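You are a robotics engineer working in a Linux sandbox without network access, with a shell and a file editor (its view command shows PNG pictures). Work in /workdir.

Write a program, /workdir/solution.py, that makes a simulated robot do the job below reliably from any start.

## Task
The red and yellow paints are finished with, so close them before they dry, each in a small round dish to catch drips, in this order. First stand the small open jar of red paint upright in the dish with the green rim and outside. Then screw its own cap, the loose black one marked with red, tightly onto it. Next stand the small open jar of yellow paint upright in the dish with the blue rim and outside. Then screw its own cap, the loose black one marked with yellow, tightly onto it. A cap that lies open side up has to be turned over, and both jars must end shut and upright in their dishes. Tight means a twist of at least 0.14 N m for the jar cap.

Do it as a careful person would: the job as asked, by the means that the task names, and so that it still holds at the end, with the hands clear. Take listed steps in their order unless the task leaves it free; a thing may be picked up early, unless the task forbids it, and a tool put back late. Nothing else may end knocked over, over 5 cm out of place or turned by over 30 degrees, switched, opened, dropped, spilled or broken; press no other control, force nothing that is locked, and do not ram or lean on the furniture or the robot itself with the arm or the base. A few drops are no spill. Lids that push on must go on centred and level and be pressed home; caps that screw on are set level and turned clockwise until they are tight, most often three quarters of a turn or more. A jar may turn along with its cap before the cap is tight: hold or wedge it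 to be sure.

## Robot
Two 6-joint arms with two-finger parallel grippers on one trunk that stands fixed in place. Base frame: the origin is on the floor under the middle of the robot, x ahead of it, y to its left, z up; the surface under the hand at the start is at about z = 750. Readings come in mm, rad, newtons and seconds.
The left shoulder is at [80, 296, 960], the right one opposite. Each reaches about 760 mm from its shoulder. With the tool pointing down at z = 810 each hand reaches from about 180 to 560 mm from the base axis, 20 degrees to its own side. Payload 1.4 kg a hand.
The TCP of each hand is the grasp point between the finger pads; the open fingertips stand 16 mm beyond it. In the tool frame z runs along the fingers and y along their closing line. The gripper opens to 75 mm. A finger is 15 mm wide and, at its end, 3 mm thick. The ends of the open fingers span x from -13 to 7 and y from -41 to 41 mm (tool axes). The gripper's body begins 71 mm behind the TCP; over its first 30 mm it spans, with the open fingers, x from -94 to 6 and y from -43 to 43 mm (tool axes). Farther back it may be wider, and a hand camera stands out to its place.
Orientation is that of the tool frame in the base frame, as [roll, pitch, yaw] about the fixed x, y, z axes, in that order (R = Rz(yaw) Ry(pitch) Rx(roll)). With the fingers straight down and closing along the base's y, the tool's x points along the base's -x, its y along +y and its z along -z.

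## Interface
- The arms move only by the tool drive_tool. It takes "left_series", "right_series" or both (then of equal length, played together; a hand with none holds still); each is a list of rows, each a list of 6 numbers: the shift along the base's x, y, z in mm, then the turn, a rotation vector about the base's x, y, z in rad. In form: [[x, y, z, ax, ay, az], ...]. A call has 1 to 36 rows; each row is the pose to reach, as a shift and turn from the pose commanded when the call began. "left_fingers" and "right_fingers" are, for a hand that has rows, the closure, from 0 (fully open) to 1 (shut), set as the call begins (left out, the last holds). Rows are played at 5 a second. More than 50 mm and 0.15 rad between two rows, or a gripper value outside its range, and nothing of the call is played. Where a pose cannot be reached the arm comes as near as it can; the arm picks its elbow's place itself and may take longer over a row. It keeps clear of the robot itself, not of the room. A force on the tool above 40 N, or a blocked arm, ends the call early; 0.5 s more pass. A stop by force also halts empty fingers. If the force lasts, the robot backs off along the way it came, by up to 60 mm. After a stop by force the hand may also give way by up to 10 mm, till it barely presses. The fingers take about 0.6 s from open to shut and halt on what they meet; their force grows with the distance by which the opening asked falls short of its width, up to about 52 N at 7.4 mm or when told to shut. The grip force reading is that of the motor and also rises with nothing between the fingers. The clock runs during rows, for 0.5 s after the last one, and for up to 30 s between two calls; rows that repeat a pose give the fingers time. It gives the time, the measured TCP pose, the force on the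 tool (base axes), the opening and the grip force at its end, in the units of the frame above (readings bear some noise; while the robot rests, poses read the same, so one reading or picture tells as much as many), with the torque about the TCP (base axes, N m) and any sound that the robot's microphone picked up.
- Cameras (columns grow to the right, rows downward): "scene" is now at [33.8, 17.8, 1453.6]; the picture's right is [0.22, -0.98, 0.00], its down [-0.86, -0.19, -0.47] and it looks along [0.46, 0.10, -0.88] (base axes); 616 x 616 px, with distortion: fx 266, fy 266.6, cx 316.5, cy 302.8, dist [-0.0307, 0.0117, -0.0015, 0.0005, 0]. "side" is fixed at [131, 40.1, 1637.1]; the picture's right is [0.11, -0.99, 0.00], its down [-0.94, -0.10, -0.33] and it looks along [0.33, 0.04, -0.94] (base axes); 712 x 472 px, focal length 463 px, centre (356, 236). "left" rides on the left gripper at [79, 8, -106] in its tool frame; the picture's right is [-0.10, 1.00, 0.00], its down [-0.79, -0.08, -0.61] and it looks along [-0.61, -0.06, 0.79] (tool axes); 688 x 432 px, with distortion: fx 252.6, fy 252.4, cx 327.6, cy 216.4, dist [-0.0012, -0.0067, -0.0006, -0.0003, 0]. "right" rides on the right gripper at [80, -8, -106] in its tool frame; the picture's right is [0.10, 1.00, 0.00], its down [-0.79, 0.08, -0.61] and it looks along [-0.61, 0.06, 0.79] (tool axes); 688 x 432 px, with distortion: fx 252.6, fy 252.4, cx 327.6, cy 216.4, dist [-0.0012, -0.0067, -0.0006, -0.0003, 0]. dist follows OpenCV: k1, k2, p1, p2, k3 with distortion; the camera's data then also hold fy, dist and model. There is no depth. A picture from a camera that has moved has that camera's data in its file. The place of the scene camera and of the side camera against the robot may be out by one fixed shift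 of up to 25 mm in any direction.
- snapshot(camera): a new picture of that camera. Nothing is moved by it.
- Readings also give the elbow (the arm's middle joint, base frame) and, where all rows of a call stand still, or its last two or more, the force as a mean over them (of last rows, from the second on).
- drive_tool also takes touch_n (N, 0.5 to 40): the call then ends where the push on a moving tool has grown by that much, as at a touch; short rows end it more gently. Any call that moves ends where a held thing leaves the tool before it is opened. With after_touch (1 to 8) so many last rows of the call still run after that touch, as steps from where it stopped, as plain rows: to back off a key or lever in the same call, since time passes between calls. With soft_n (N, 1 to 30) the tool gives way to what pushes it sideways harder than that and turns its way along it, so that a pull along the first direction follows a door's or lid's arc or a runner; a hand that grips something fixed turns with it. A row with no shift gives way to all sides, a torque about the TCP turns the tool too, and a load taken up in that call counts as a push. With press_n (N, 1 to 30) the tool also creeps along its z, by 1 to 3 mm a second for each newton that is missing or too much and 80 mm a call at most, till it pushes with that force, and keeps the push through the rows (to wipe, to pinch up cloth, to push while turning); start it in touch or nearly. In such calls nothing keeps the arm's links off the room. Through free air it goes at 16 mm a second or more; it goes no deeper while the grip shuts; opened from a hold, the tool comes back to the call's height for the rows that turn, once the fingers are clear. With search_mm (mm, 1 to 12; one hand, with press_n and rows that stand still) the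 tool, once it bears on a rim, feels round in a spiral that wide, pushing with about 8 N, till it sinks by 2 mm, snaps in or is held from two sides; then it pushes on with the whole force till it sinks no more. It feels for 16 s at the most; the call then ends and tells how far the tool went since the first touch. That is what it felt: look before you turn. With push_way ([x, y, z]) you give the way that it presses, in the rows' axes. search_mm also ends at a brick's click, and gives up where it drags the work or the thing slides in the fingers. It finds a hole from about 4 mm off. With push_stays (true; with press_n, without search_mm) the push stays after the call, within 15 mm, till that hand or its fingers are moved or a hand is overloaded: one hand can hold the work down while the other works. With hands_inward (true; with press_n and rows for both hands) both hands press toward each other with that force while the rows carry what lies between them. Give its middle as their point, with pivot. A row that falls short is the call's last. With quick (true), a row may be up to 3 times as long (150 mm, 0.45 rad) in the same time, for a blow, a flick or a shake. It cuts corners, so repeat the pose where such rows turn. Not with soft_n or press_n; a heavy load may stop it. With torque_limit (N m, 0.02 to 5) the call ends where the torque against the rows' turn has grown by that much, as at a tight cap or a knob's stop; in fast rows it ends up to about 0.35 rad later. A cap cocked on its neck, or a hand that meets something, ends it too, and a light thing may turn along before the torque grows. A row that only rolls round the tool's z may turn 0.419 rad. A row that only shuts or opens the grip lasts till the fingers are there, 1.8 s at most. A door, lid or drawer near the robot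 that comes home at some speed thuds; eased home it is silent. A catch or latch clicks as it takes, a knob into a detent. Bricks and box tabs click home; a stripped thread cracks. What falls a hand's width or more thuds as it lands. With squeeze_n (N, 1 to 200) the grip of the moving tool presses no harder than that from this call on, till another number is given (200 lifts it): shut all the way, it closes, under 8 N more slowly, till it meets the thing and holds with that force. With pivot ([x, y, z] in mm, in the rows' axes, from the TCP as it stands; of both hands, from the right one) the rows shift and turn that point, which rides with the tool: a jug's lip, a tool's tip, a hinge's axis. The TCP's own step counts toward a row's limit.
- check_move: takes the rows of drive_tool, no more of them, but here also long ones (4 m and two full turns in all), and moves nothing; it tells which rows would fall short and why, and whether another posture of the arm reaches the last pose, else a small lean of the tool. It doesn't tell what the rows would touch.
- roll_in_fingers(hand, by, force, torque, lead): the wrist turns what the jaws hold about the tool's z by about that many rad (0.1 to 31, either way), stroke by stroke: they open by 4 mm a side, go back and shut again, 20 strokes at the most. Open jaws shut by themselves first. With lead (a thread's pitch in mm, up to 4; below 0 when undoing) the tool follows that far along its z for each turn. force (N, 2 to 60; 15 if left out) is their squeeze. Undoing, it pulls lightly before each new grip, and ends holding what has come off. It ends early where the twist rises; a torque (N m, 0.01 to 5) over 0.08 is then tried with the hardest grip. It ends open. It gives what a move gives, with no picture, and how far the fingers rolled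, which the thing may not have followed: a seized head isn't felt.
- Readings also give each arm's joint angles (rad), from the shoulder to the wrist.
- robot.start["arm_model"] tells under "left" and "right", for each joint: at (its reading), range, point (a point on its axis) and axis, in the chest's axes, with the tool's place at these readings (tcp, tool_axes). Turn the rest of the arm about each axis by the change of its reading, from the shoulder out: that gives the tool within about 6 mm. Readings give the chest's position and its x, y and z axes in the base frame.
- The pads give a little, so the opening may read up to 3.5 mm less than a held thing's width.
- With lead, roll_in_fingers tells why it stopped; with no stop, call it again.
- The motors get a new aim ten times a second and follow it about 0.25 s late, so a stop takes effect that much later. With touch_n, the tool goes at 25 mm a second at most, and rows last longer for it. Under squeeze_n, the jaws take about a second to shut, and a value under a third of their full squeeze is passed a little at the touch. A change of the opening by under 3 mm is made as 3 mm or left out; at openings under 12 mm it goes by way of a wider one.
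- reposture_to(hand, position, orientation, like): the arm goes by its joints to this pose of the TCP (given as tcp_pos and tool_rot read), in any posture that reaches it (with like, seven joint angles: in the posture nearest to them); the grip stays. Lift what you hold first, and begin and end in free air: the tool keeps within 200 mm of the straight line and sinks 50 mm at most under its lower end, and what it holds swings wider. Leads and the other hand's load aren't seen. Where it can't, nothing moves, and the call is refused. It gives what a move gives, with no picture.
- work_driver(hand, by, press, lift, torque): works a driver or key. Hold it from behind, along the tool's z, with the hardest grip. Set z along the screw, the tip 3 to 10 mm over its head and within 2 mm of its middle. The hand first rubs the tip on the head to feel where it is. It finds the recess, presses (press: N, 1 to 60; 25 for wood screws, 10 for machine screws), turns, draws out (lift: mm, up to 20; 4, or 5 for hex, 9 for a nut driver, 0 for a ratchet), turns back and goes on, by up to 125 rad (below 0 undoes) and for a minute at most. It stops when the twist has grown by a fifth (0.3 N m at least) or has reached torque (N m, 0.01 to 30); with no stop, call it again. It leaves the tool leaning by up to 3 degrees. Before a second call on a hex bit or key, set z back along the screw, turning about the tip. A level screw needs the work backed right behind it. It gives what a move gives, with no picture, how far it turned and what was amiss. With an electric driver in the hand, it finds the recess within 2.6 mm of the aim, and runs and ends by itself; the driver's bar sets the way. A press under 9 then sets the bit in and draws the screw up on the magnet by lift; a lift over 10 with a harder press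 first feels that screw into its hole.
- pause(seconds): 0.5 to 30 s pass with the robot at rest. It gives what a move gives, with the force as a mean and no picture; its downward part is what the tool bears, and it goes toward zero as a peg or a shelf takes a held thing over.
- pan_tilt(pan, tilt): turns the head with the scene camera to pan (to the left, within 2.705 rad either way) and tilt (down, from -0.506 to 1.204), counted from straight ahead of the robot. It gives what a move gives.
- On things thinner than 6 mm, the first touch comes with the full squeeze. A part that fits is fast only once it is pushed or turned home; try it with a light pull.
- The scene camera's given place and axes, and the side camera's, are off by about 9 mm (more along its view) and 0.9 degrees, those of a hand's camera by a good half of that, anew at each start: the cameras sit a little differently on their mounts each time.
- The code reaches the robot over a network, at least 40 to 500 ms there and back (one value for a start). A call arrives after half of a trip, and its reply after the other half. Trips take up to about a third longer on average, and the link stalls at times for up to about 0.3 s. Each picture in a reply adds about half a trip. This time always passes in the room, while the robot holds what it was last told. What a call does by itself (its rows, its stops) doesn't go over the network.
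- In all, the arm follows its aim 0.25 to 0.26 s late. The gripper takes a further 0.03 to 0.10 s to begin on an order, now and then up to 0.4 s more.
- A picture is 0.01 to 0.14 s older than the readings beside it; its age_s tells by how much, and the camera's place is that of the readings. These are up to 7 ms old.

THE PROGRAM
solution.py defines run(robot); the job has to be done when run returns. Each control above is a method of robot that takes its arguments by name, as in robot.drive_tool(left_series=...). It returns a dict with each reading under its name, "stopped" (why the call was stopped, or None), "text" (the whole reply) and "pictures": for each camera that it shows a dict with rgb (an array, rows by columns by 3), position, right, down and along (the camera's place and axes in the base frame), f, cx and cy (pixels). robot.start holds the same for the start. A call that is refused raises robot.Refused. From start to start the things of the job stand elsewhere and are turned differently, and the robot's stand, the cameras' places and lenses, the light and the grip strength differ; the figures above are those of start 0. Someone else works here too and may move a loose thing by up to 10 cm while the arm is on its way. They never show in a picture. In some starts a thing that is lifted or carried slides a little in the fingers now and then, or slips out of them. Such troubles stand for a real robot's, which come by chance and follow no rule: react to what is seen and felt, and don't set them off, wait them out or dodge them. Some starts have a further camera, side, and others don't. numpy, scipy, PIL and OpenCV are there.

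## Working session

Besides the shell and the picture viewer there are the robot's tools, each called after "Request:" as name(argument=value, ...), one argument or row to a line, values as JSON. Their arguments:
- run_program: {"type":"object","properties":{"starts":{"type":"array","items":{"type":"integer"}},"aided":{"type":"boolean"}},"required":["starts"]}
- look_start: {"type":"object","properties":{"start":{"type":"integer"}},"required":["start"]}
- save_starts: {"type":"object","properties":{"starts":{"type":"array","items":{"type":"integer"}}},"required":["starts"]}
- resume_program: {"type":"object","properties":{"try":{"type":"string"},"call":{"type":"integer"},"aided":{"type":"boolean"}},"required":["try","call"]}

Start 0 reads:
time: 0.0
left_tcp_pos: [365.9, 225.9, 966.7]
left_tool_rot: [3.129, -0.003, -3.141]
left_contact_force: [0.9, 0.0, -0.2]
left_ft_torque: [0.05, 0.0, -0.01]
left_width: 75.0
left_gripper_force: 0.1
left_joint angles: [0.215, 0.335, 0.0, 1.485, 1.326, 1.581, 0.215]
left_elbow: [164.0, 276.9, 1209.0]
right_tcp_pos: [319.9, -91.8, 942.3]
right_tool_rot: [3.131, 0.0, -3.138]
right_contact_force: [-0.2, -1.0, 0.0]
right_ft_torque: [0.01, 0.0, 0.0]
right_width: 75.0
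right_gripper_force: 0.0
right_joint angles: [0.597, 0.374, 0.0, 1.531, 1.232, 1.562, 0.593]
right_elbow: [156.1, -235.1, 1205.9]
chest position: [-0.2, -0.2, 960.1]
chest axes: [[1.0, 0.0, 0.0], [0.0, 1.0, 0.0], [0.0, 0.0, 1.0]]
head pan, tilt: [0.22, 1.086]
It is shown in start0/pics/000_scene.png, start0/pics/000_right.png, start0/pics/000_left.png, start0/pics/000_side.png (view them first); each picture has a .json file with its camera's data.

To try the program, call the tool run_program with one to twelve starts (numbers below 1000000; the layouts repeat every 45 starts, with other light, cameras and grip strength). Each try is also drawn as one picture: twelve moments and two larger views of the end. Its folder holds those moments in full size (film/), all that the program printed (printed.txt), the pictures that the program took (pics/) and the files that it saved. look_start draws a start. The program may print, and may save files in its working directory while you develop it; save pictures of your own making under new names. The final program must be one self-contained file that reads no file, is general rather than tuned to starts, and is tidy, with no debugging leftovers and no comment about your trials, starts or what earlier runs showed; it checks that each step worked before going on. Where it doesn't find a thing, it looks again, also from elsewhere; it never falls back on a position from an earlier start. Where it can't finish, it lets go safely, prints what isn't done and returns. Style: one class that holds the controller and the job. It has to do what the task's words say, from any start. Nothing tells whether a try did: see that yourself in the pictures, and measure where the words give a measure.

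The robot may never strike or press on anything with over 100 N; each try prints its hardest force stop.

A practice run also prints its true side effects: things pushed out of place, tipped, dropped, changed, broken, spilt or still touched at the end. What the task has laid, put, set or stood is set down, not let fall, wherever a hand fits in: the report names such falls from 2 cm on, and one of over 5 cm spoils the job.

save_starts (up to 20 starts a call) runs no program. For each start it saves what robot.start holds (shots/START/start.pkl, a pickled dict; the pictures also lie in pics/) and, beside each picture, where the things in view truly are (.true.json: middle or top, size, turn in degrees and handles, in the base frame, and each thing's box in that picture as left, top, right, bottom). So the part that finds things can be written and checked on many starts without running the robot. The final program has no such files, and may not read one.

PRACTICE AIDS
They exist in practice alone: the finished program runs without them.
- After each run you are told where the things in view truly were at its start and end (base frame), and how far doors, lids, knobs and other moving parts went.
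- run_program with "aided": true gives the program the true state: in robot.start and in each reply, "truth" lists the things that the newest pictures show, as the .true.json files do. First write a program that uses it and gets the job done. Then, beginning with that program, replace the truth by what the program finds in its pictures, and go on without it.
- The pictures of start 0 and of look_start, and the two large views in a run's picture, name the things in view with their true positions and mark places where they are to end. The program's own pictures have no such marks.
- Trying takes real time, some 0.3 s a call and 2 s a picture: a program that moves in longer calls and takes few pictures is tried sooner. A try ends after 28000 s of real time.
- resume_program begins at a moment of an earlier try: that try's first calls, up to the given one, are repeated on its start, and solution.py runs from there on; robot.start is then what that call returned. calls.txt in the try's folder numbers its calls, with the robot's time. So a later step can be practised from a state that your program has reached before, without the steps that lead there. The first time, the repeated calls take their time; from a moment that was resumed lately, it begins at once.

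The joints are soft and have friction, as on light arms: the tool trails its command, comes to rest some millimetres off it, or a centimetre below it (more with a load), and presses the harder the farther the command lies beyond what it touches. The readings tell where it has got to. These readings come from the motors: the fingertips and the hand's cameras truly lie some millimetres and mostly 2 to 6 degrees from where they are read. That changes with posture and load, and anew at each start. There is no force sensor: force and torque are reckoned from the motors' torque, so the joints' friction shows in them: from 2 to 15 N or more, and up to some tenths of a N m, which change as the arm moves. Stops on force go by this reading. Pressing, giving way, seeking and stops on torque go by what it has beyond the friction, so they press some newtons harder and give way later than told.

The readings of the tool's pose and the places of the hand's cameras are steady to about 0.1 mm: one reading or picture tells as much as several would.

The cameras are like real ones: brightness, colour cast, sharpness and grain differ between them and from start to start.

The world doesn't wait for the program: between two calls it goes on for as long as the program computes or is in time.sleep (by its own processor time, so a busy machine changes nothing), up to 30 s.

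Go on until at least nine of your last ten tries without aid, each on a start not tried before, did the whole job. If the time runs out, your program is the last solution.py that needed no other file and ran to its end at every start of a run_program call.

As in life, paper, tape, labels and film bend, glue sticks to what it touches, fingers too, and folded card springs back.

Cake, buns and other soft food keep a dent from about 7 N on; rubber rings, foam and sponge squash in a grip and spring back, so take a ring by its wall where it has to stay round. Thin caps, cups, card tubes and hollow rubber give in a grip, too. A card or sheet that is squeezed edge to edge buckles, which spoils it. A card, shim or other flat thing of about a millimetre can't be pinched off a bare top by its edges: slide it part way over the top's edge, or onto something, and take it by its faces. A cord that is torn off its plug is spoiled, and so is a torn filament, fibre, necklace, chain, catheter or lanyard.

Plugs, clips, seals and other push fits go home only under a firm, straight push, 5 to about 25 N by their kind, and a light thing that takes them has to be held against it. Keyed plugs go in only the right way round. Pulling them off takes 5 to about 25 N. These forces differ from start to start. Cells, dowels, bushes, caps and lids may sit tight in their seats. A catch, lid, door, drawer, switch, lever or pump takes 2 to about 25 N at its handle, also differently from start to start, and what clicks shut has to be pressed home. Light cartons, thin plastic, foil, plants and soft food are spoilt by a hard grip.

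```bash
cd /workdir; ls -laR . | head -50; cat start0/pics/*.json; nproc; free -g; python3 -c "import cv2, numpy, scipy; print(cv2.__version__, numpy.__version__, scipy.__version__)"; pip list 2>/dev/null
```

```text
.:
total 16
drwxr-xr-x  4 agent agent 4096 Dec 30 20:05 .
drwxr-xr-x 22 root  root  4096 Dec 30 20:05 ..
drwxr-xr-x  2 agent agent 4096 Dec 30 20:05 pics
drwxr-xr-x  3 agent agent 4096 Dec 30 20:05 start0

./pics:
total 8
drwxr-xr-x 2 agent agent 4096 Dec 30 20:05 .
drwxr-xr-x 4 agent agent 4096 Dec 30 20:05 ..

./start0:
total 12
drwxr-xr-x 3 agent agent 4096 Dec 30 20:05 .
drwxr-xr-x 4 agent agent 4096 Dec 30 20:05 ..
drwxr-xr-x 2 agent agent 4096 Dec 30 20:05 pics

./start0/pics:
total 1820
drwxr-xr-x 2 agent agent   4096 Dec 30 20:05 .
drwxr-xr-x 3 agent agent   4096 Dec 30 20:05 ..
-rw-r--r-- 1 agent agent    278 Jan  1  1970 000_left.json
-rw-r--r-- 1 agent agent 395594 Jan  1  1970 000_left.png
-rw-r--r-- 1 agent agent    277 Jan  1  1970 000_right.json
-rw-r--r-- 1 agent agent 383278 Jan  1  1970 000_right.png
-rw-r--r-- 1 agent agent    270 Jan  1  1970 000_scene.json
-rw-r--r-- 1 agent agent 530964 Jan  1  1970 000_scene.png
-rw-r--r-- 1 agent agent    193 Jan  1  1970 000_side.json
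-rw-r--r-- 1 agent agent 523631 Jan  1  1970 000_side.png
{"position": [286.5, 232.6, 1073.6], "right": [0.0976, 0.9952, 0.0133], "down": [0.7897, -0.0855, 0.6075], "along": [0.6057, -0.0488, -0.7942], "f": 252.6, "cx": 327.6, "cy": 216.4, "fy": 252.4, "dist": [-0.0012, -0.0067, -0.0006, -0.0003, 0], "model": "radial", "age_s": 0.044}{"position": [240.2, -100.0, 1048.6], "right": [-0.1009, 0.9948, 0.0112], "down": [0.7873, 0.073, 0.6123], "along": [0.6084, 0.0706, -0.7906], "f": 252.6, "cx": 327.6, "cy": 216.4, "fy": 252.4, "dist": [-0.0012, -0.0067, -0.0006, -0.0003, 0], "model": "radial", "age_s": 0.045}{"position": [33.8, 17.8, 1453.6], "right": [0.2188, -0.9758, 0.0], "down": [-0.8632, -0.1936, -0.4663], "along": [0.455, 0.102, -0.8846], "f": 266.0, "cx": 316.5, "cy": 302.8, "fy": 266.6, "dist": [-0.0307, 0.0117, -0.0015, 0.0005, 0], "model": "radial", "age_s": 0.02}{"position": [131.0, 40.1, 1637.1], "right": [0.1112, -0.9938, 0.0], "down": [-0.9371, -0.1049, -0.3331], "along": [0.331, 0.037, -0.9429], "f": 463.1, "cx": 356.0, "cy": 236.0, "age_s": 0.097}2
               total        used        free      shared  buff/cache   available
Mem:               3           0           3           0           0           3
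Swap:              0           0           0
4.12.0 2.3.5 1.16.1
```

View /workdir/start0/pics/000_scene.png

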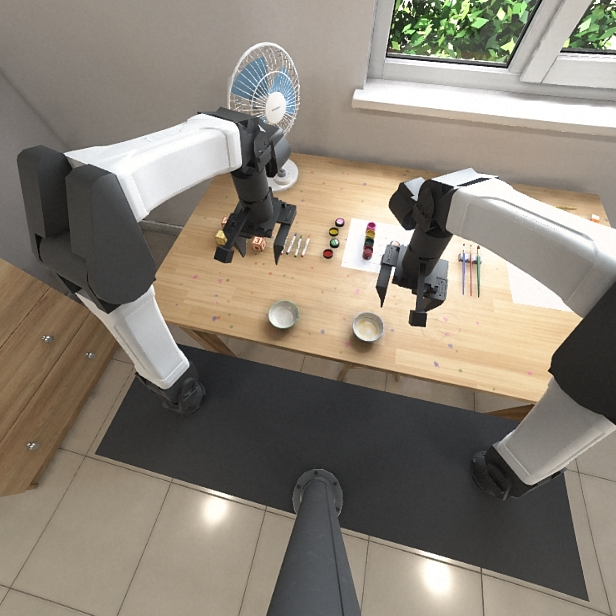

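View /workdir/start0/pics/000_right.png

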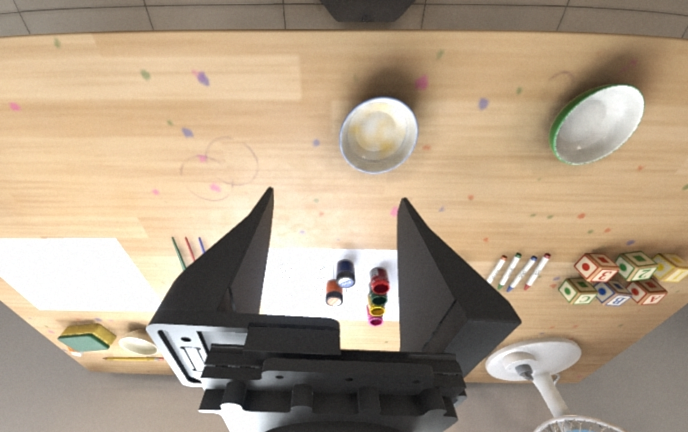

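View /workdir/start0/pics/000_left.png

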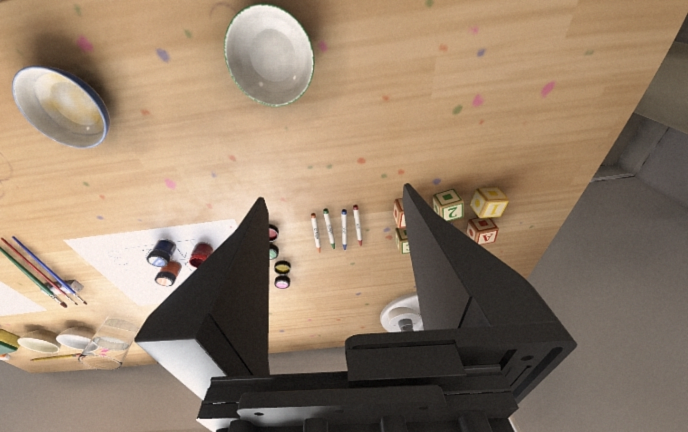

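View /workdir/start0/pics/000_side.png

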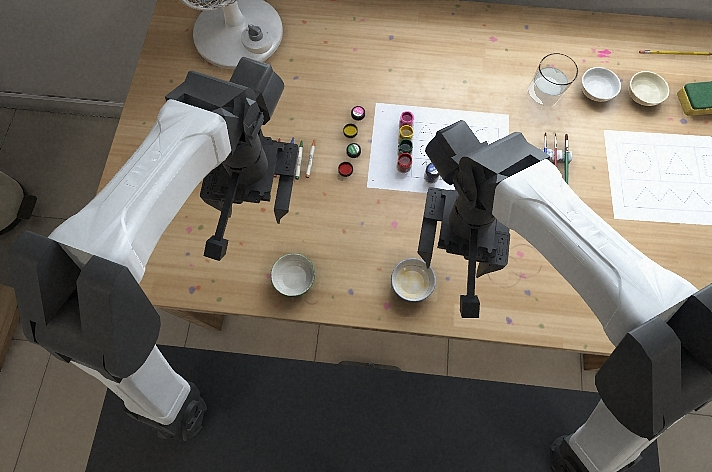

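Request:
save_starts(
  starts=[0,1,2,3,4,5,6,7,8,9,10,11,12,13,14,15,16,17,18,19],
)

```text
shots/0: start.pkl, 
shots/1: start.pkl, 
shots/2: start.pkl, 
shots/3: start.pkl, 
shots/4: start.pkl, 
shots/5: start.pkl, 
shots/6: start.pkl, 
shots/7: start.pkl, 
shots/8: start.pkl, 
shots/9: start.pkl, 
shots/10: start.pkl, 
shots/11: start.pkl, 
shots/12: start.pkl, 
shots/13: start.pkl, 
shots/14: start.pkl, 
shots/15: start.pkl, 
shots/16: start.pkl, 
shots/17: start.pkl, 
shots/18: start.pkl, 
shots/19: start.pkl, 
```

Request:
look_start(
  start=1,
)

```text
time: 0.0
left_tcp_pos: [308.9, 124.1, 1001.0]
left_tool_rot: [-3.14, -0.007, 3.141]
left_contact_force: [1.2, 1.0, 0.1]
left_ft_torque: [-0.01, 0.02, 0.01]
left_width: 75.0
left_gripper_force: 0.0
left_joint angles: [0.538, 0.276, 0.0, 1.428, 1.442, 1.566, 0.539]
left_elbow: [139.1, 252.9, 1213.9]
right_tcp_pos: [256.7, -91.9, 1007.0]
right_tool_rot: [3.126, 0.007, -3.141]
right_contact_force: [-0.7, -0.1, 0.2]
right_ft_torque: [0.02, 0.04, -0.02]
right_width: 75.0
right_gripper_force: 0.1
right_joint angles: [0.709, 0.168, 0.0, 1.536, 1.424, 1.564, 0.709]
right_elbow: [107.9, -258.0, 1220.1]
chest position: [-0.1, -0.0, 960.0]
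chest axes: [[1.0, -0.0002, 0.0], [0.0002, 1.0, 0.0], [0.0, 0.0, 1.0]]
head pan, tilt: [-0.11, 1.059]
pictures: runs/002_start1/pics/000_scene.png, runs/002_start1/pics/000_right.png, runs/002_start1/pics/000_left.png, runs/002_start1/pics/000_side.png
```

```bash
cd /workdir; ls -R shots/0 runs | head -50; cat shots/0/pics/*scene.true.json; echo; python3 -c "
import pickle
d=pickle.load(open('shots/0/start.pkl','rb'))
for k,v in d.items():
    if k=='pictures':
        for c,p in v.items(): print(c,{a:(b if a!='rgb' else b.shape) for a,b in p.items()})
    else: print(k,repr(v))
"
```

```text
runs:
002_start1

runs/002_start1:
pics

runs/002_start1/pics:
000_left.json
000_left.png
000_right.json
000_right.png
000_scene.json
000_scene.png
000_side.json
000_side.png

shots/0:
pics
start.pkl

shots/0/pics:
000_left.json
000_left.png
000_right.json
000_right.png
000_scene.json
000_scene.png
000_side.json
000_side.png

stopped None
text 'time: 0.0\nleft_tcp_pos: [365.9, 225.9, 966.7]\nleft_tool_rot: [3.129, -0.003, -3.141]\nleft_contact_force: [0.9, 0.0, -0.2]\nleft_ft_torque: [0.05, 0.0, -0.01]\nleft_width: 75.0\nleft_gripper_force: 0.1\nleft_joint angles: [0.215, 0.335, 0.0, 1.485, 1.326, 1.581, 0.215]\nleft_elbow: [164.0, 276.9, 1209.0]\nright_tcp_pos: [319.9, -91.8, 942.3]\nright_tool_rot: [3.131, 0.0, -3.138]\nright_contact_force: [-0.2, -1.0, 0.0]\nright_ft_torque: [0.01, 0.0, 0.0]\nright_width: 75.0\nright_gripper_force: 0.0\nright_joint angles: [0.597, 0.374, 0.0, 1.531, 1.232, 1.562, 0.593]\nright_elbow: [156.1, -235.1, 1205.9]\nchest position: [-0.2, -0.2, 960.1]\nchest axes: [[1.0, 0.0, 0.0], [0.0, 1.0, 0.0], [0.0, 0.0, 1.0]]\nhead pan, tilt: [0.22, 1.086]'
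time 0.0
left_tcp_pos [365.9, 225.9, 966.7]
left_tool_rot [3.129, -0.003, -3.141]
left_contact_force [0.9, 0.0, -0.2]
left_ft_torque [0.05, 0.0, -0.01]
left_width 75.0
left_gripper_force 0.1
left_joint angles [0.215, 0.335, 0.0, 1.485, 1.326, 1.581, 0.215]
left_elbow [164.0, 276.9, 1209.0]
right_tcp_pos [319.9, -91.8, 942.3]
right_tool_rot [3.131, 0.0, -3.138]
right_contact_force [-0.2, -1.0, 0.0]
right_ft_torque [0.01, 0.0, 0.0]
right_width 75.0
right_gripper_force 0.0
right_joint angles [0.597, 0.374, 0.0, 1.531, 1.232, 1.562, 0.593]
right_elbow [156.1, -235.1, 1205.9]
chest position [-0.2, -0.2, 960.1]
chest axes [[1.0, 0.0, 0.0], [0.0, 1.0, 0.0], [0.0, 0.0, 1.0]]
head pan, tilt [0.22, 1.086]
scene {'position': array([  33.8,   17.8, 1453.6]), 'right': array([ 0.2188, -0.9758,  0.    ]), 'down': array([-0.8632, -0.1936, -0.4663]), 'along': array([ 0.455 ,  0.102 , -0.8846]), 'f': 266.0, 'cx': 316.5, 'cy': 302.8, 'fy': 266.6, 'dist': array([-0.0307,  0.0117, -0.0015,  0.0005,  0.    ]), 'model': 'radial', 'age_s': 0.02, 'rgb': (616, 616, 3)}
right {'position': array([ 240.2, -100. , 1048.6]), 'right': array([-0.1009,  0.9948,  0.0112]), 'down': array([0.7873, 0.073 , 0.6123]), 'along': array([ 0.6084,  0.0706, -0.7906]), 'f': 252.6, 'cx': 327.6, 'cy': 216.4, 'fy': 252.4, 'dist': array([-0.0012, -0.0067, -0.0006, -0.0003,  0.    ]), 'model': 'radial', 'age_s': 0.045, 'rgb': (432, 688, 3)}
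left {'position': array([ 286.5,  232.6, 1073.6]), 'right': array([0.0976, 0.9952, 0.0133]), 'down': array([ 0.7897, -0.0855,  0.6075]), 'along': array([ 0.6057, -0.0488, -0.7942]), 'f': 252.6, 'cx': 327.6, 'cy': 216.4, 'fy': 252.4, 'dist': array([-0.0012, -0.0067, -0.0006, -0.0003,  0.    ]), 'model': 'radial', 'age_s': 0.044, 'rgb': (432, 688, 3)}
side {'position': array([ 131. ,   40.1, 1637.1]), 'right': array([ 0.1112, -0.9938,  0.    ]), 'down': array([-0.9371, -0.1049, -0.3331]), 'along': array([ 0.331 ,  0.037 , -0.9429]), 'f': 463.1, 'cx': 356.0, 'cy': 236.0, 'age_s': 0.097, 'rgb': (472, 712, 3)}
arm_model {'left': {'at': [0.21415, 0.33545, 0.0, 1.48528, 1.3268, 1.58214, 0.21415], 'range': [[-2.58309, 3.01942], [-1.53589, 2.05949], [0.0, 0.0], [0.03491, 3.05433], [-1.53589, 1.53589], [0.03491, 3.10669], [-2.05949, 2.05949]], 'point': [[60.0, 300.0, -40.9], [79.5, 295.7, 0.0], [79.5, 295.7, 0.0], [164.5, 277.3, 249.3], [410.9, 223.7, 246.8], [449.1, 215.4, 172.6], [410.4, 224.2, 137.5]], 'axis': [[0.0, 0.0, -1.0], [0.2124, 0.9772, 0.0], [0.0, 0.0, 0.0], [0.2124, 0.9772, 0.0], [0.2124, 0.9772, 0.0], [0.9772, -0.2124, -0.006], [0.0034, -0.0123, 0.9999]], 'slides': [False, False, False, False, False, False, False], 'tcp': [365.9, 225.8, 6.7], 'tool_axes': [[-1.0, -0.0001, 0.0034], [-0.0001, 0.9999, 0.0123], [-0.0034, 0.0123, -0.9999]]}, 'right': {'at': [0.5976, 0.3728, 0.0, 1.53083, 1.23238, 1.56294, 0.59394], 'range': [[-2.58309, 3.01942], [-1.53589, 2.05949], [0.0, 0.0], [0.03491, 3.05433], [-1.53589, 1.53589], [0.03491, 3.10669], [-2.05949, 2.05949]], 'point': [[60.0, -300.0, -40.9], [76.5, -288.7, 0.0], [76.5, -288.7, 0.0], [156.0, -234.6, 245.9], [363.7, -93.3, 222.5], [396.7, -70.9, 148.7], [364.0, -92.8, 113.2]], 'axis': [[0.0, 0.0, 1.0], [-0.5626, 0.8267, 0.0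], [0.0, 0.0, 0.0], [-0.5626, 0.8267, 0.0], [-0.5626, 0.8267, 0.0], [-0.8267, -0.5626, -0.0055], [0.0001, 0.0096, -1.0]], 'slides': [False, False, False, False, False, False, False], 'tcp': [320.0, -91.7, -17.8], 'tool_axes': [[-1.0, -0.0036, -0.0002], [-0.0036, 0.9999, 0.0096], [0.0001, 0.0096, -1.0]]}}cat: 'shots/0/pics/*scene.true.json': No such file or directory
```

View /workdir/runs/002_start1/pics/000_scene.png

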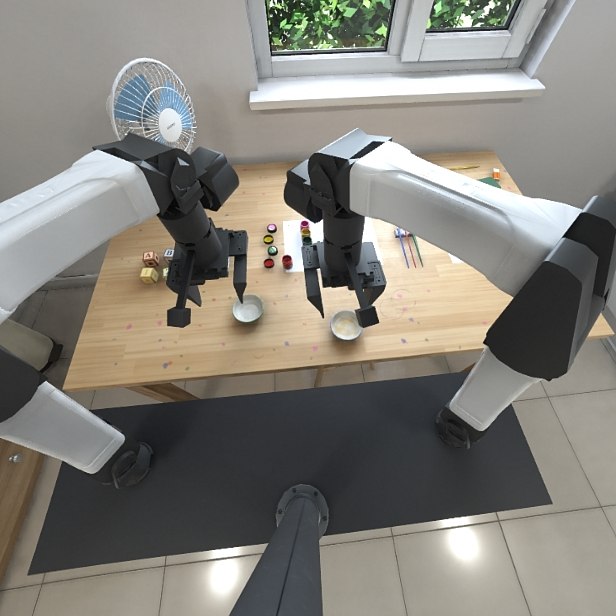

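```bash
cd /workdir; find . -name '*true*' | head; ls shots/*/pics | grep -c side.png; ls -la shots/3 shots/3/pics; cat > solution.py <<'EOF'
def run(robot):
    print(robot.start.keys())
    print(robot.start.get("truth"))
    print([a for a in dir(robot) if not a.startswith("_")])
    r = robot.snapshot(camera="scene")
    print(r.keys())
    print(r.get("truth"))
    print(r["text"])
EOF
```

```text
20
shots/3:
total 3856
drwxr-xr-x  3 agent agent    4096 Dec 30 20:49 .
drwxr-xr-x 22 agent agent    4096 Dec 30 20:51 ..
drwxr-xr-x  2 agent agent    4096 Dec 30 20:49 pics
-rw-r--r--  1 agent agent 3935290 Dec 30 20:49 start.pkl

shots/3/pics:
total 1716
drwxr-xr-x 2 agent agent   4096 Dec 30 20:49 .
drwxr-xr-x 3 agent agent   4096 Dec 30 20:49 ..
-rw-r--r-- 1 agent agent    279 Jan  1  1970 000_left.json
-rw-r--r-- 1 agent agent 353948 Jan  1  1970 000_left.png
-rw-r--r-- 1 agent agent    276 Jan  1  1970 000_right.json
-rw-r--r-- 1 agent agent 445065 Jan  1  1970 000_right.png
-rw-r--r-- 1 agent agent    272 Jan  1  1970 000_scene.json
-rw-r--r-- 1 agent agent 457173 Jan  1  1970 000_scene.png
-rw-r--r-- 1 agent agent    195 Jan  1  1970 000_side.json
-rw-r--r-- 1 agent agent 470934 Jan  1  1970 000_side.png
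```

Request:
run_program(
  starts=[0],
  aided=true,
)

```text
start 0: the program ran to its end; ended at 0 s after 1 calls; force stops 0; side effects: none; picture: runs/003_start0/film.png
truly, at the start (base frame, mm): 
truly, at the end (base frame, mm): 
dict_keys(['stopped', 'text', 'time', 'left_tcp_pos', 'left_tool_rot', 'left_contact_force', 'left_ft_torque', 'left_width', 'left_gripper_force', 'left_joint angles', 'left_elbow', 'right_tcp_pos', 'right_tool_rot', 'right_contact_force', 'right_ft_torque', 'right_width', 'right_gripper_force', 'right_joint angles', 'right_elbow', 'chest position', 'chest axes', 'head pan, tilt', 'truth', 'pictures', 'arm_model'])
[]
['Refused', 'start']
dict_keys(['stopped', 'text', 'taken', 'truth', 'pictures'])
[]
taken
```

View /workdir/runs/003_start0/film.png

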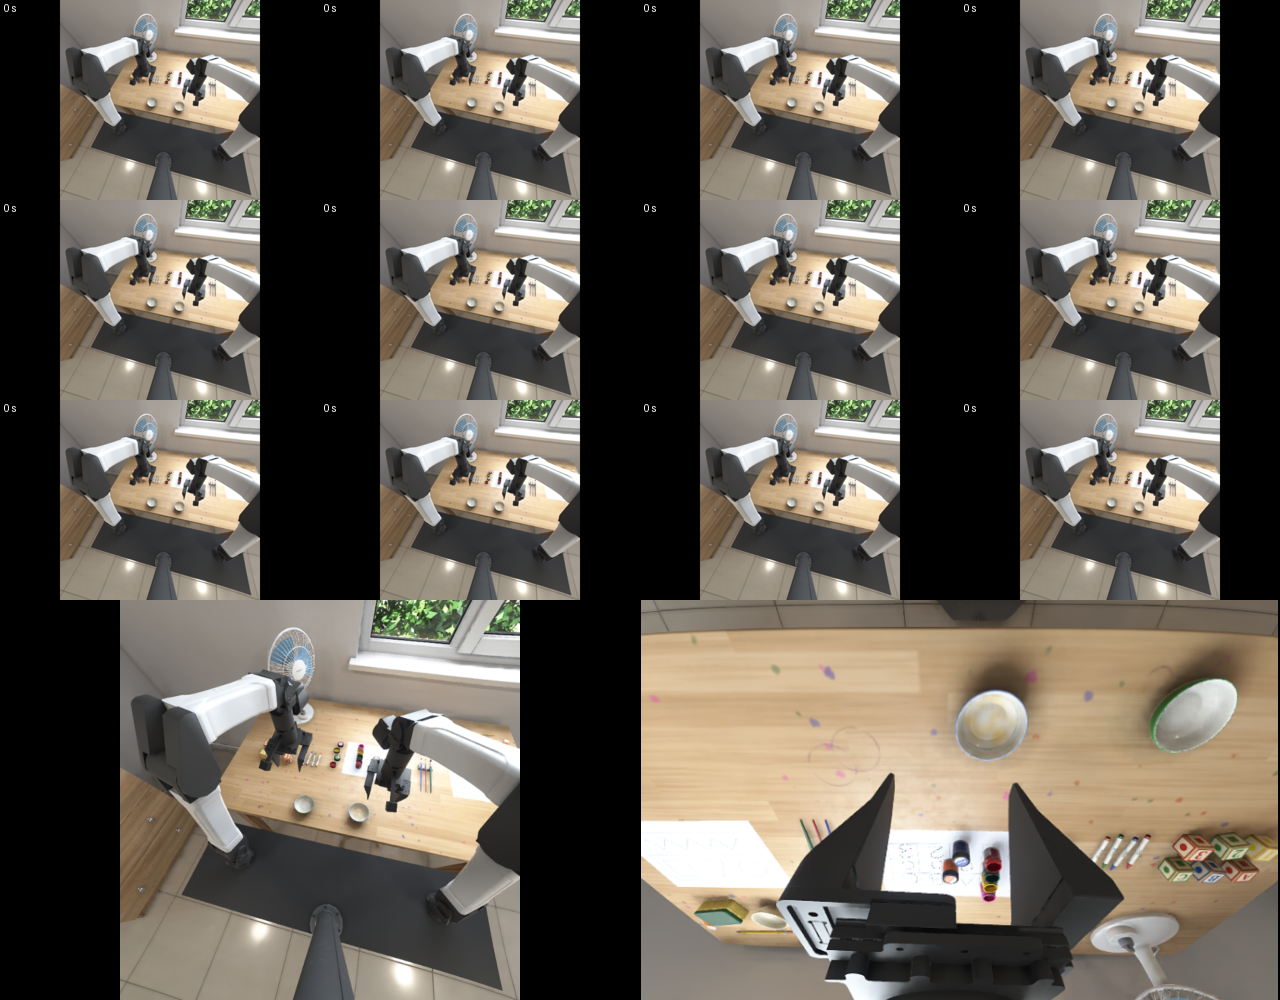

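```bash
cd /workdir; ls -laR runs/003_start0; cat runs/003_start0/calls.txt; python3 - <<'EOF'
import pickle, numpy as np
from PIL import Image
for s in range(20):
    d=pickle.load(open(f'shots/{s}/start.pkl','rb'))
    print(s,d['left_tcp_pos'],d['right_tcp_pos'],d['head pan, tilt'],list(d['pictures']), d['pictures']['side']['position'] if 'side' in d['pictures'] else None, d['chest position'], d['pictures']['left']['f'],d['pictures']['scene']['f'])
EOF
```

```text
runs/003_start0:
total 752
drwxr-xr-x 4 agent agent   4096 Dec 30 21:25 .
drwxr-xr-x 4 agent agent   4096 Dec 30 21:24 ..
-rw-r--r-- 1 agent agent     17 Jan  1  1970 calls.txt
drwxr-xr-x 2 agent agent   4096 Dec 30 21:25 film
-rw-r--r-- 1 agent agent 738181 Jan  1  1970 film.png
drwxr-xr-x 2 agent agent   4096 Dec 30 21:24 pics
-rw-r--r-- 1 agent agent    513 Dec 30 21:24 printed.txt
-rw-r--r-- 1 agent agent    248 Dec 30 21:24 solution.py

runs/003_start0/film:
total 2360
drwxr-xr-x 2 agent agent   4096 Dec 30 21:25 .
drwxr-xr-x 4 agent agent   4096 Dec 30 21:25 ..
-rw-r--r-- 1 agent agent 199073 Jan  1  1970 00_0s.png
-rw-r--r-- 1 agent agent 199073 Jan  1  1970 01_0s.png
-rw-r--r-- 1 agent agent 199073 Jan  1  1970 02_0s.png
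-rw-r--r-- 1 agent agent 199490 Jan  1  1970 03_0s.png
-rw-r--r-- 1 agent agent 199490 Jan  1  1970 04_0s.png
-rw-r--r-- 1 agent agent 199490 Jan  1  1970 05_0s.png
-rw-r--r-- 1 agent agent 199490 Jan  1  1970 06_0s.png
-rw-r--r-- 1 agent agent 199490 Jan  1  1970 07_0s.png
-rw-r--r-- 1 agent agent 199490 Jan  1  1970 08_0s.png
-rw-r--r-- 1 agent agent 199272 Jan  1  1970 09_0s.png
-rw-r--r-- 1 agent agent 199272 Jan  1  1970 10_0s.png
-rw-r--r-- 1 agent agent 199272 Jan  1  1970 11_0s.png

runs/003_start0/pics:
total 2472
drwxr-xr-x 2 agent agent   4096 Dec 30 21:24 .
drwxr-xr-x 4 agent agent   4096 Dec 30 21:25 ..
-rw-r--r-- 1 agent agent    278 Jan  1  1970 000_left.json
-rw-r--r-- 1 agent agent 425172 Jan  1  1970 000_left.png
-rw-r--r-- 1 agent agent    277 Jan  1  1970 000_right.json
-rw-r--r-- 1 agent agent 412555 Jan  1  1970 000_right.png
-rw-r--r-- 1 agent agent    270 Jan  1  1970 000_scene.json
-rw-r--r-- 1 agent agent 554592 Jan  1  1970 000_scene.png
-rw-r--r-- 1 agent agent    193 Jan  1  1970 000_side.json
-rw-r--r-- 1 agent agent 548675 Jan  1  1970 000_side.png
-rw-r--r-- 1 agent agent    271 Jan  1  1970 001_scene.json
-rw-r--r-- 1 agent agent 554329 Jan  1  1970 001_scene.png
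1 0.1 s snapshot
0 [365.9, 225.9, 966.7] [319.9, -91.8, 942.3] [0.22, 1.086] ['scene', 'right', 'left', 'side'] [ 131.    40.1 1637.1] [-0.2, -0.2, 960.1] 252.6 266.0
1 [308.9, 124.1, 1001.0] [256.7, -91.9, 1007.0] [-0.11, 1.059] ['scene', 'right', 'left', 'side'] [ 584.9  210.8 1972.5] [-0.1, -0.0, 960.0] 252.6 283.0
2 [312.7, 119.1, 997.1] [311.2, -118.8, 992.7] [0.063, 1.107] ['scene', 'right', 'left', 'side'] [ 298.3  -33.5 1629.2] [-0.0, 0.2, 960.0] 252.6 335.3
3 [298.9, 148.1, 1011.5] [311.9, -115.7, 942.1] [0.101, 1.072] ['scene', 'right', 'left', 'side'] [ 566.7  -41.1 1586.9] [0.1, 0.0, 960.0] 252.6 308.1
4 [321.3, 85.9, 943.5] [298.7, -150.0, 1007.7] [-0.066, 1.189] ['scene', 'right', 'left', 'side'] [  89.6   29.  1660.8] [0.1, -0.2, 959.9] 252.6 317.1
5 [354.3, 176.4, 942.7] [343.8, -192.8, 941.9] [-0.202, 1.171] ['scene', 'right', 'left', 'side'] [ 203.2 -140.9 1629.8] [-0.0, -0.1, 959.9] 252.6 336.6
6 [300.3, 143.6, 977.6] [314.8, -106.0, 970.1] [-0.171, 0.99] ['scene', 'right', 'left', 'side'] [ 454.4 -193.5 1608.4] [0.2, 0.0, 959.9] 252.6 248.1
7 [301.4, 144.0, 995.9] [303.9, -136.7, 989.6] [-0.162, 1.154] ['scene', 'right', 'left', 'side'] [ 618.6 -167.4 1601. ] [-0.0, 0.1, 959.9] 252.6 270.9
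8 [317.8, 99.7, 942.5] [350.5, -180.3, 942.1] [-0.394, 1.124] ['scene', 'right', 'left', 'side'] [ 297.   -35.8 1678.5] [-0.1, 0.1, 959.8] 252.6 274.0
9 [318.8, 106.8, 943.2] [299.7, -145.3, 1012.6] [-0.005, 1.117] ['scene', 'right', 'left', 'side'] [ 588.9  -94.1 1598.7] [0.0, -0.0, 960.2] 252.6 310.4
10 [298.4, 150.9, 981.2] [301.2, -138.9, 1001.6] [0.272, 1.07] ['scene', 'right', 'left', 'side'] [ 155.1   70.2 2019.8] [0.0, 0.1, 960.1] 252.6 289.9
11 [259.9, 87.9, 1018.2] [298.2, -149.1, 966.9] [-0.344, 1.175] ['scene', 'right', 'left', 'side'] [ 294.  -363.8 1969.9] [0.0, 0.0, 960.0] 252.6 298.6
12 [255.3, 99.8, 1007.3] [305.0, -132.8, 970.4] [0.03, 1.117] ['scene', 'right', 'left', 'side'] [ 387.3 -171.5 1660.5] [-0.2, -0.0, 960.0] 252.6 306.8
13 [303.5, 135.8, 1002.3] [288.7, -166.8, 995.7] [-0.162, 0.986] ['scene', 'right', 'left', 'side'] [ 169.7  -52.4 1950. ] [0.2, 0.1, 960.0] 252.6 291.9
14 [321.0, 99.0, 942.9] [364.8, -148.8, 942.6] [-0.005, 0.951] ['scene', 'right', 'left', 'side'] [ 218.   -83.  1612.5] [-0.1, -0.1, 960.3] 252.6 307.5
15 [295.4, 153.9, 970.5] [320.6, -88.3, 943.1] [0.323, 1.178] ['scene', 'right', 'left', 'side'] [ 232.2  -26.4 1633.4] [0.1, 0.0, 960.0] 252.6 318.8
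16 [306.7, 128.4, 995.8] [320.2, -529.1, 943.3] [-0.108, 1.115] ['scene', 'right', 'left', 'side'] [ 291.2 -227.2 1733.4] [0.0, 0.2, 960.0] 252.6 321.7
17 [256.4, 96.1, 1004.1] [297.5, -152.5, 982.9] [0.14, 0.984] ['scene', 'right', 'left', 'side'] [ 740.8  112.3 1915.3] [0.1, 0.1, 960.1] 252.6 303.9
18 [264.3, 67.2, 972.6] [332.1, -213.8, 989.9] [-0.047, 1.049] ['scene', 'right', 'left', 'side'] [ 248.5 -106.6 2039.9] [0.1, -0.2, 959.9] 252.6 291.8
19 [314.1, 108.9, 943.0] [295.4, -155.3, 986.3] [0.232, 0.892] ['scene', 'right', 'left', 'side'] [ 515.7 -159.3 1596.2] [-0.0, -0.0, 960.1] 252.6 281.4
```

```bash
cd /workdir; mkdir -p v; cat > ortho.py <<'EOF'
import pickle, numpy as np, cv2
def project(p,P):
    P=np.asarray(P,float)-p['position']
    x=P@p['right'];y=P@p['down'];z=P@p['along']
    x=x/z;y=y/z
    if 'dist' in p:
        k1,k2,p1,p2,k3=p['dist'];r2=x*x+y*y
        g=1+k1*r2+k2*r2*r2+k3*r2**3
        x,y=x*g+2*p1*x*y+p2*(r2+2*x*x),y*g+p1*(r2+2*y*y)+2*p2*x*y
    return np.stack([p['cx']+p['f']*x,p['cy']+p.get('fy',p['f'])*y],-1)
def ortho(p,z=755,xr=(150,650),yr=(-350,350),s=1.0):
    xs=np.arange(xr[1],xr[0],-1/s);ys=np.arange(yr[1],yr[0],-1/s)
    X,Y=np.meshgrid(xs,ys,indexing='ij')
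    uv=project(p,np.stack([X,Y,np.full_like(X,z)],-1)).astype(np.float32)
    return cv2.remap(p['rgb'],uv[...,0],uv[...,1],cv2.INTER_CUBIC)
if __name__=='__main__':
  for part in range(2):
    ims=[]
    for s in range(part*10,part*10+10):
        d=pickle.load(open(f'shots/{s}/start.pkl','rb'))
        im=ortho(d['pictures']['side'],s=0.9).copy()
        cv2.putText(im,str(s),(5,25),0,0.9,(255,0,0),2)
        ims.append(im)
    ims+= [np.zeros_like(im)]*2
    cv2.imwrite(f'v/m{part}.png',np.vstack([np.hstack(ims[i:i+3]) for i in range(0,12,3)])[...,::-1])
EOF
python3 ortho.py
```

```text
(no output)
```

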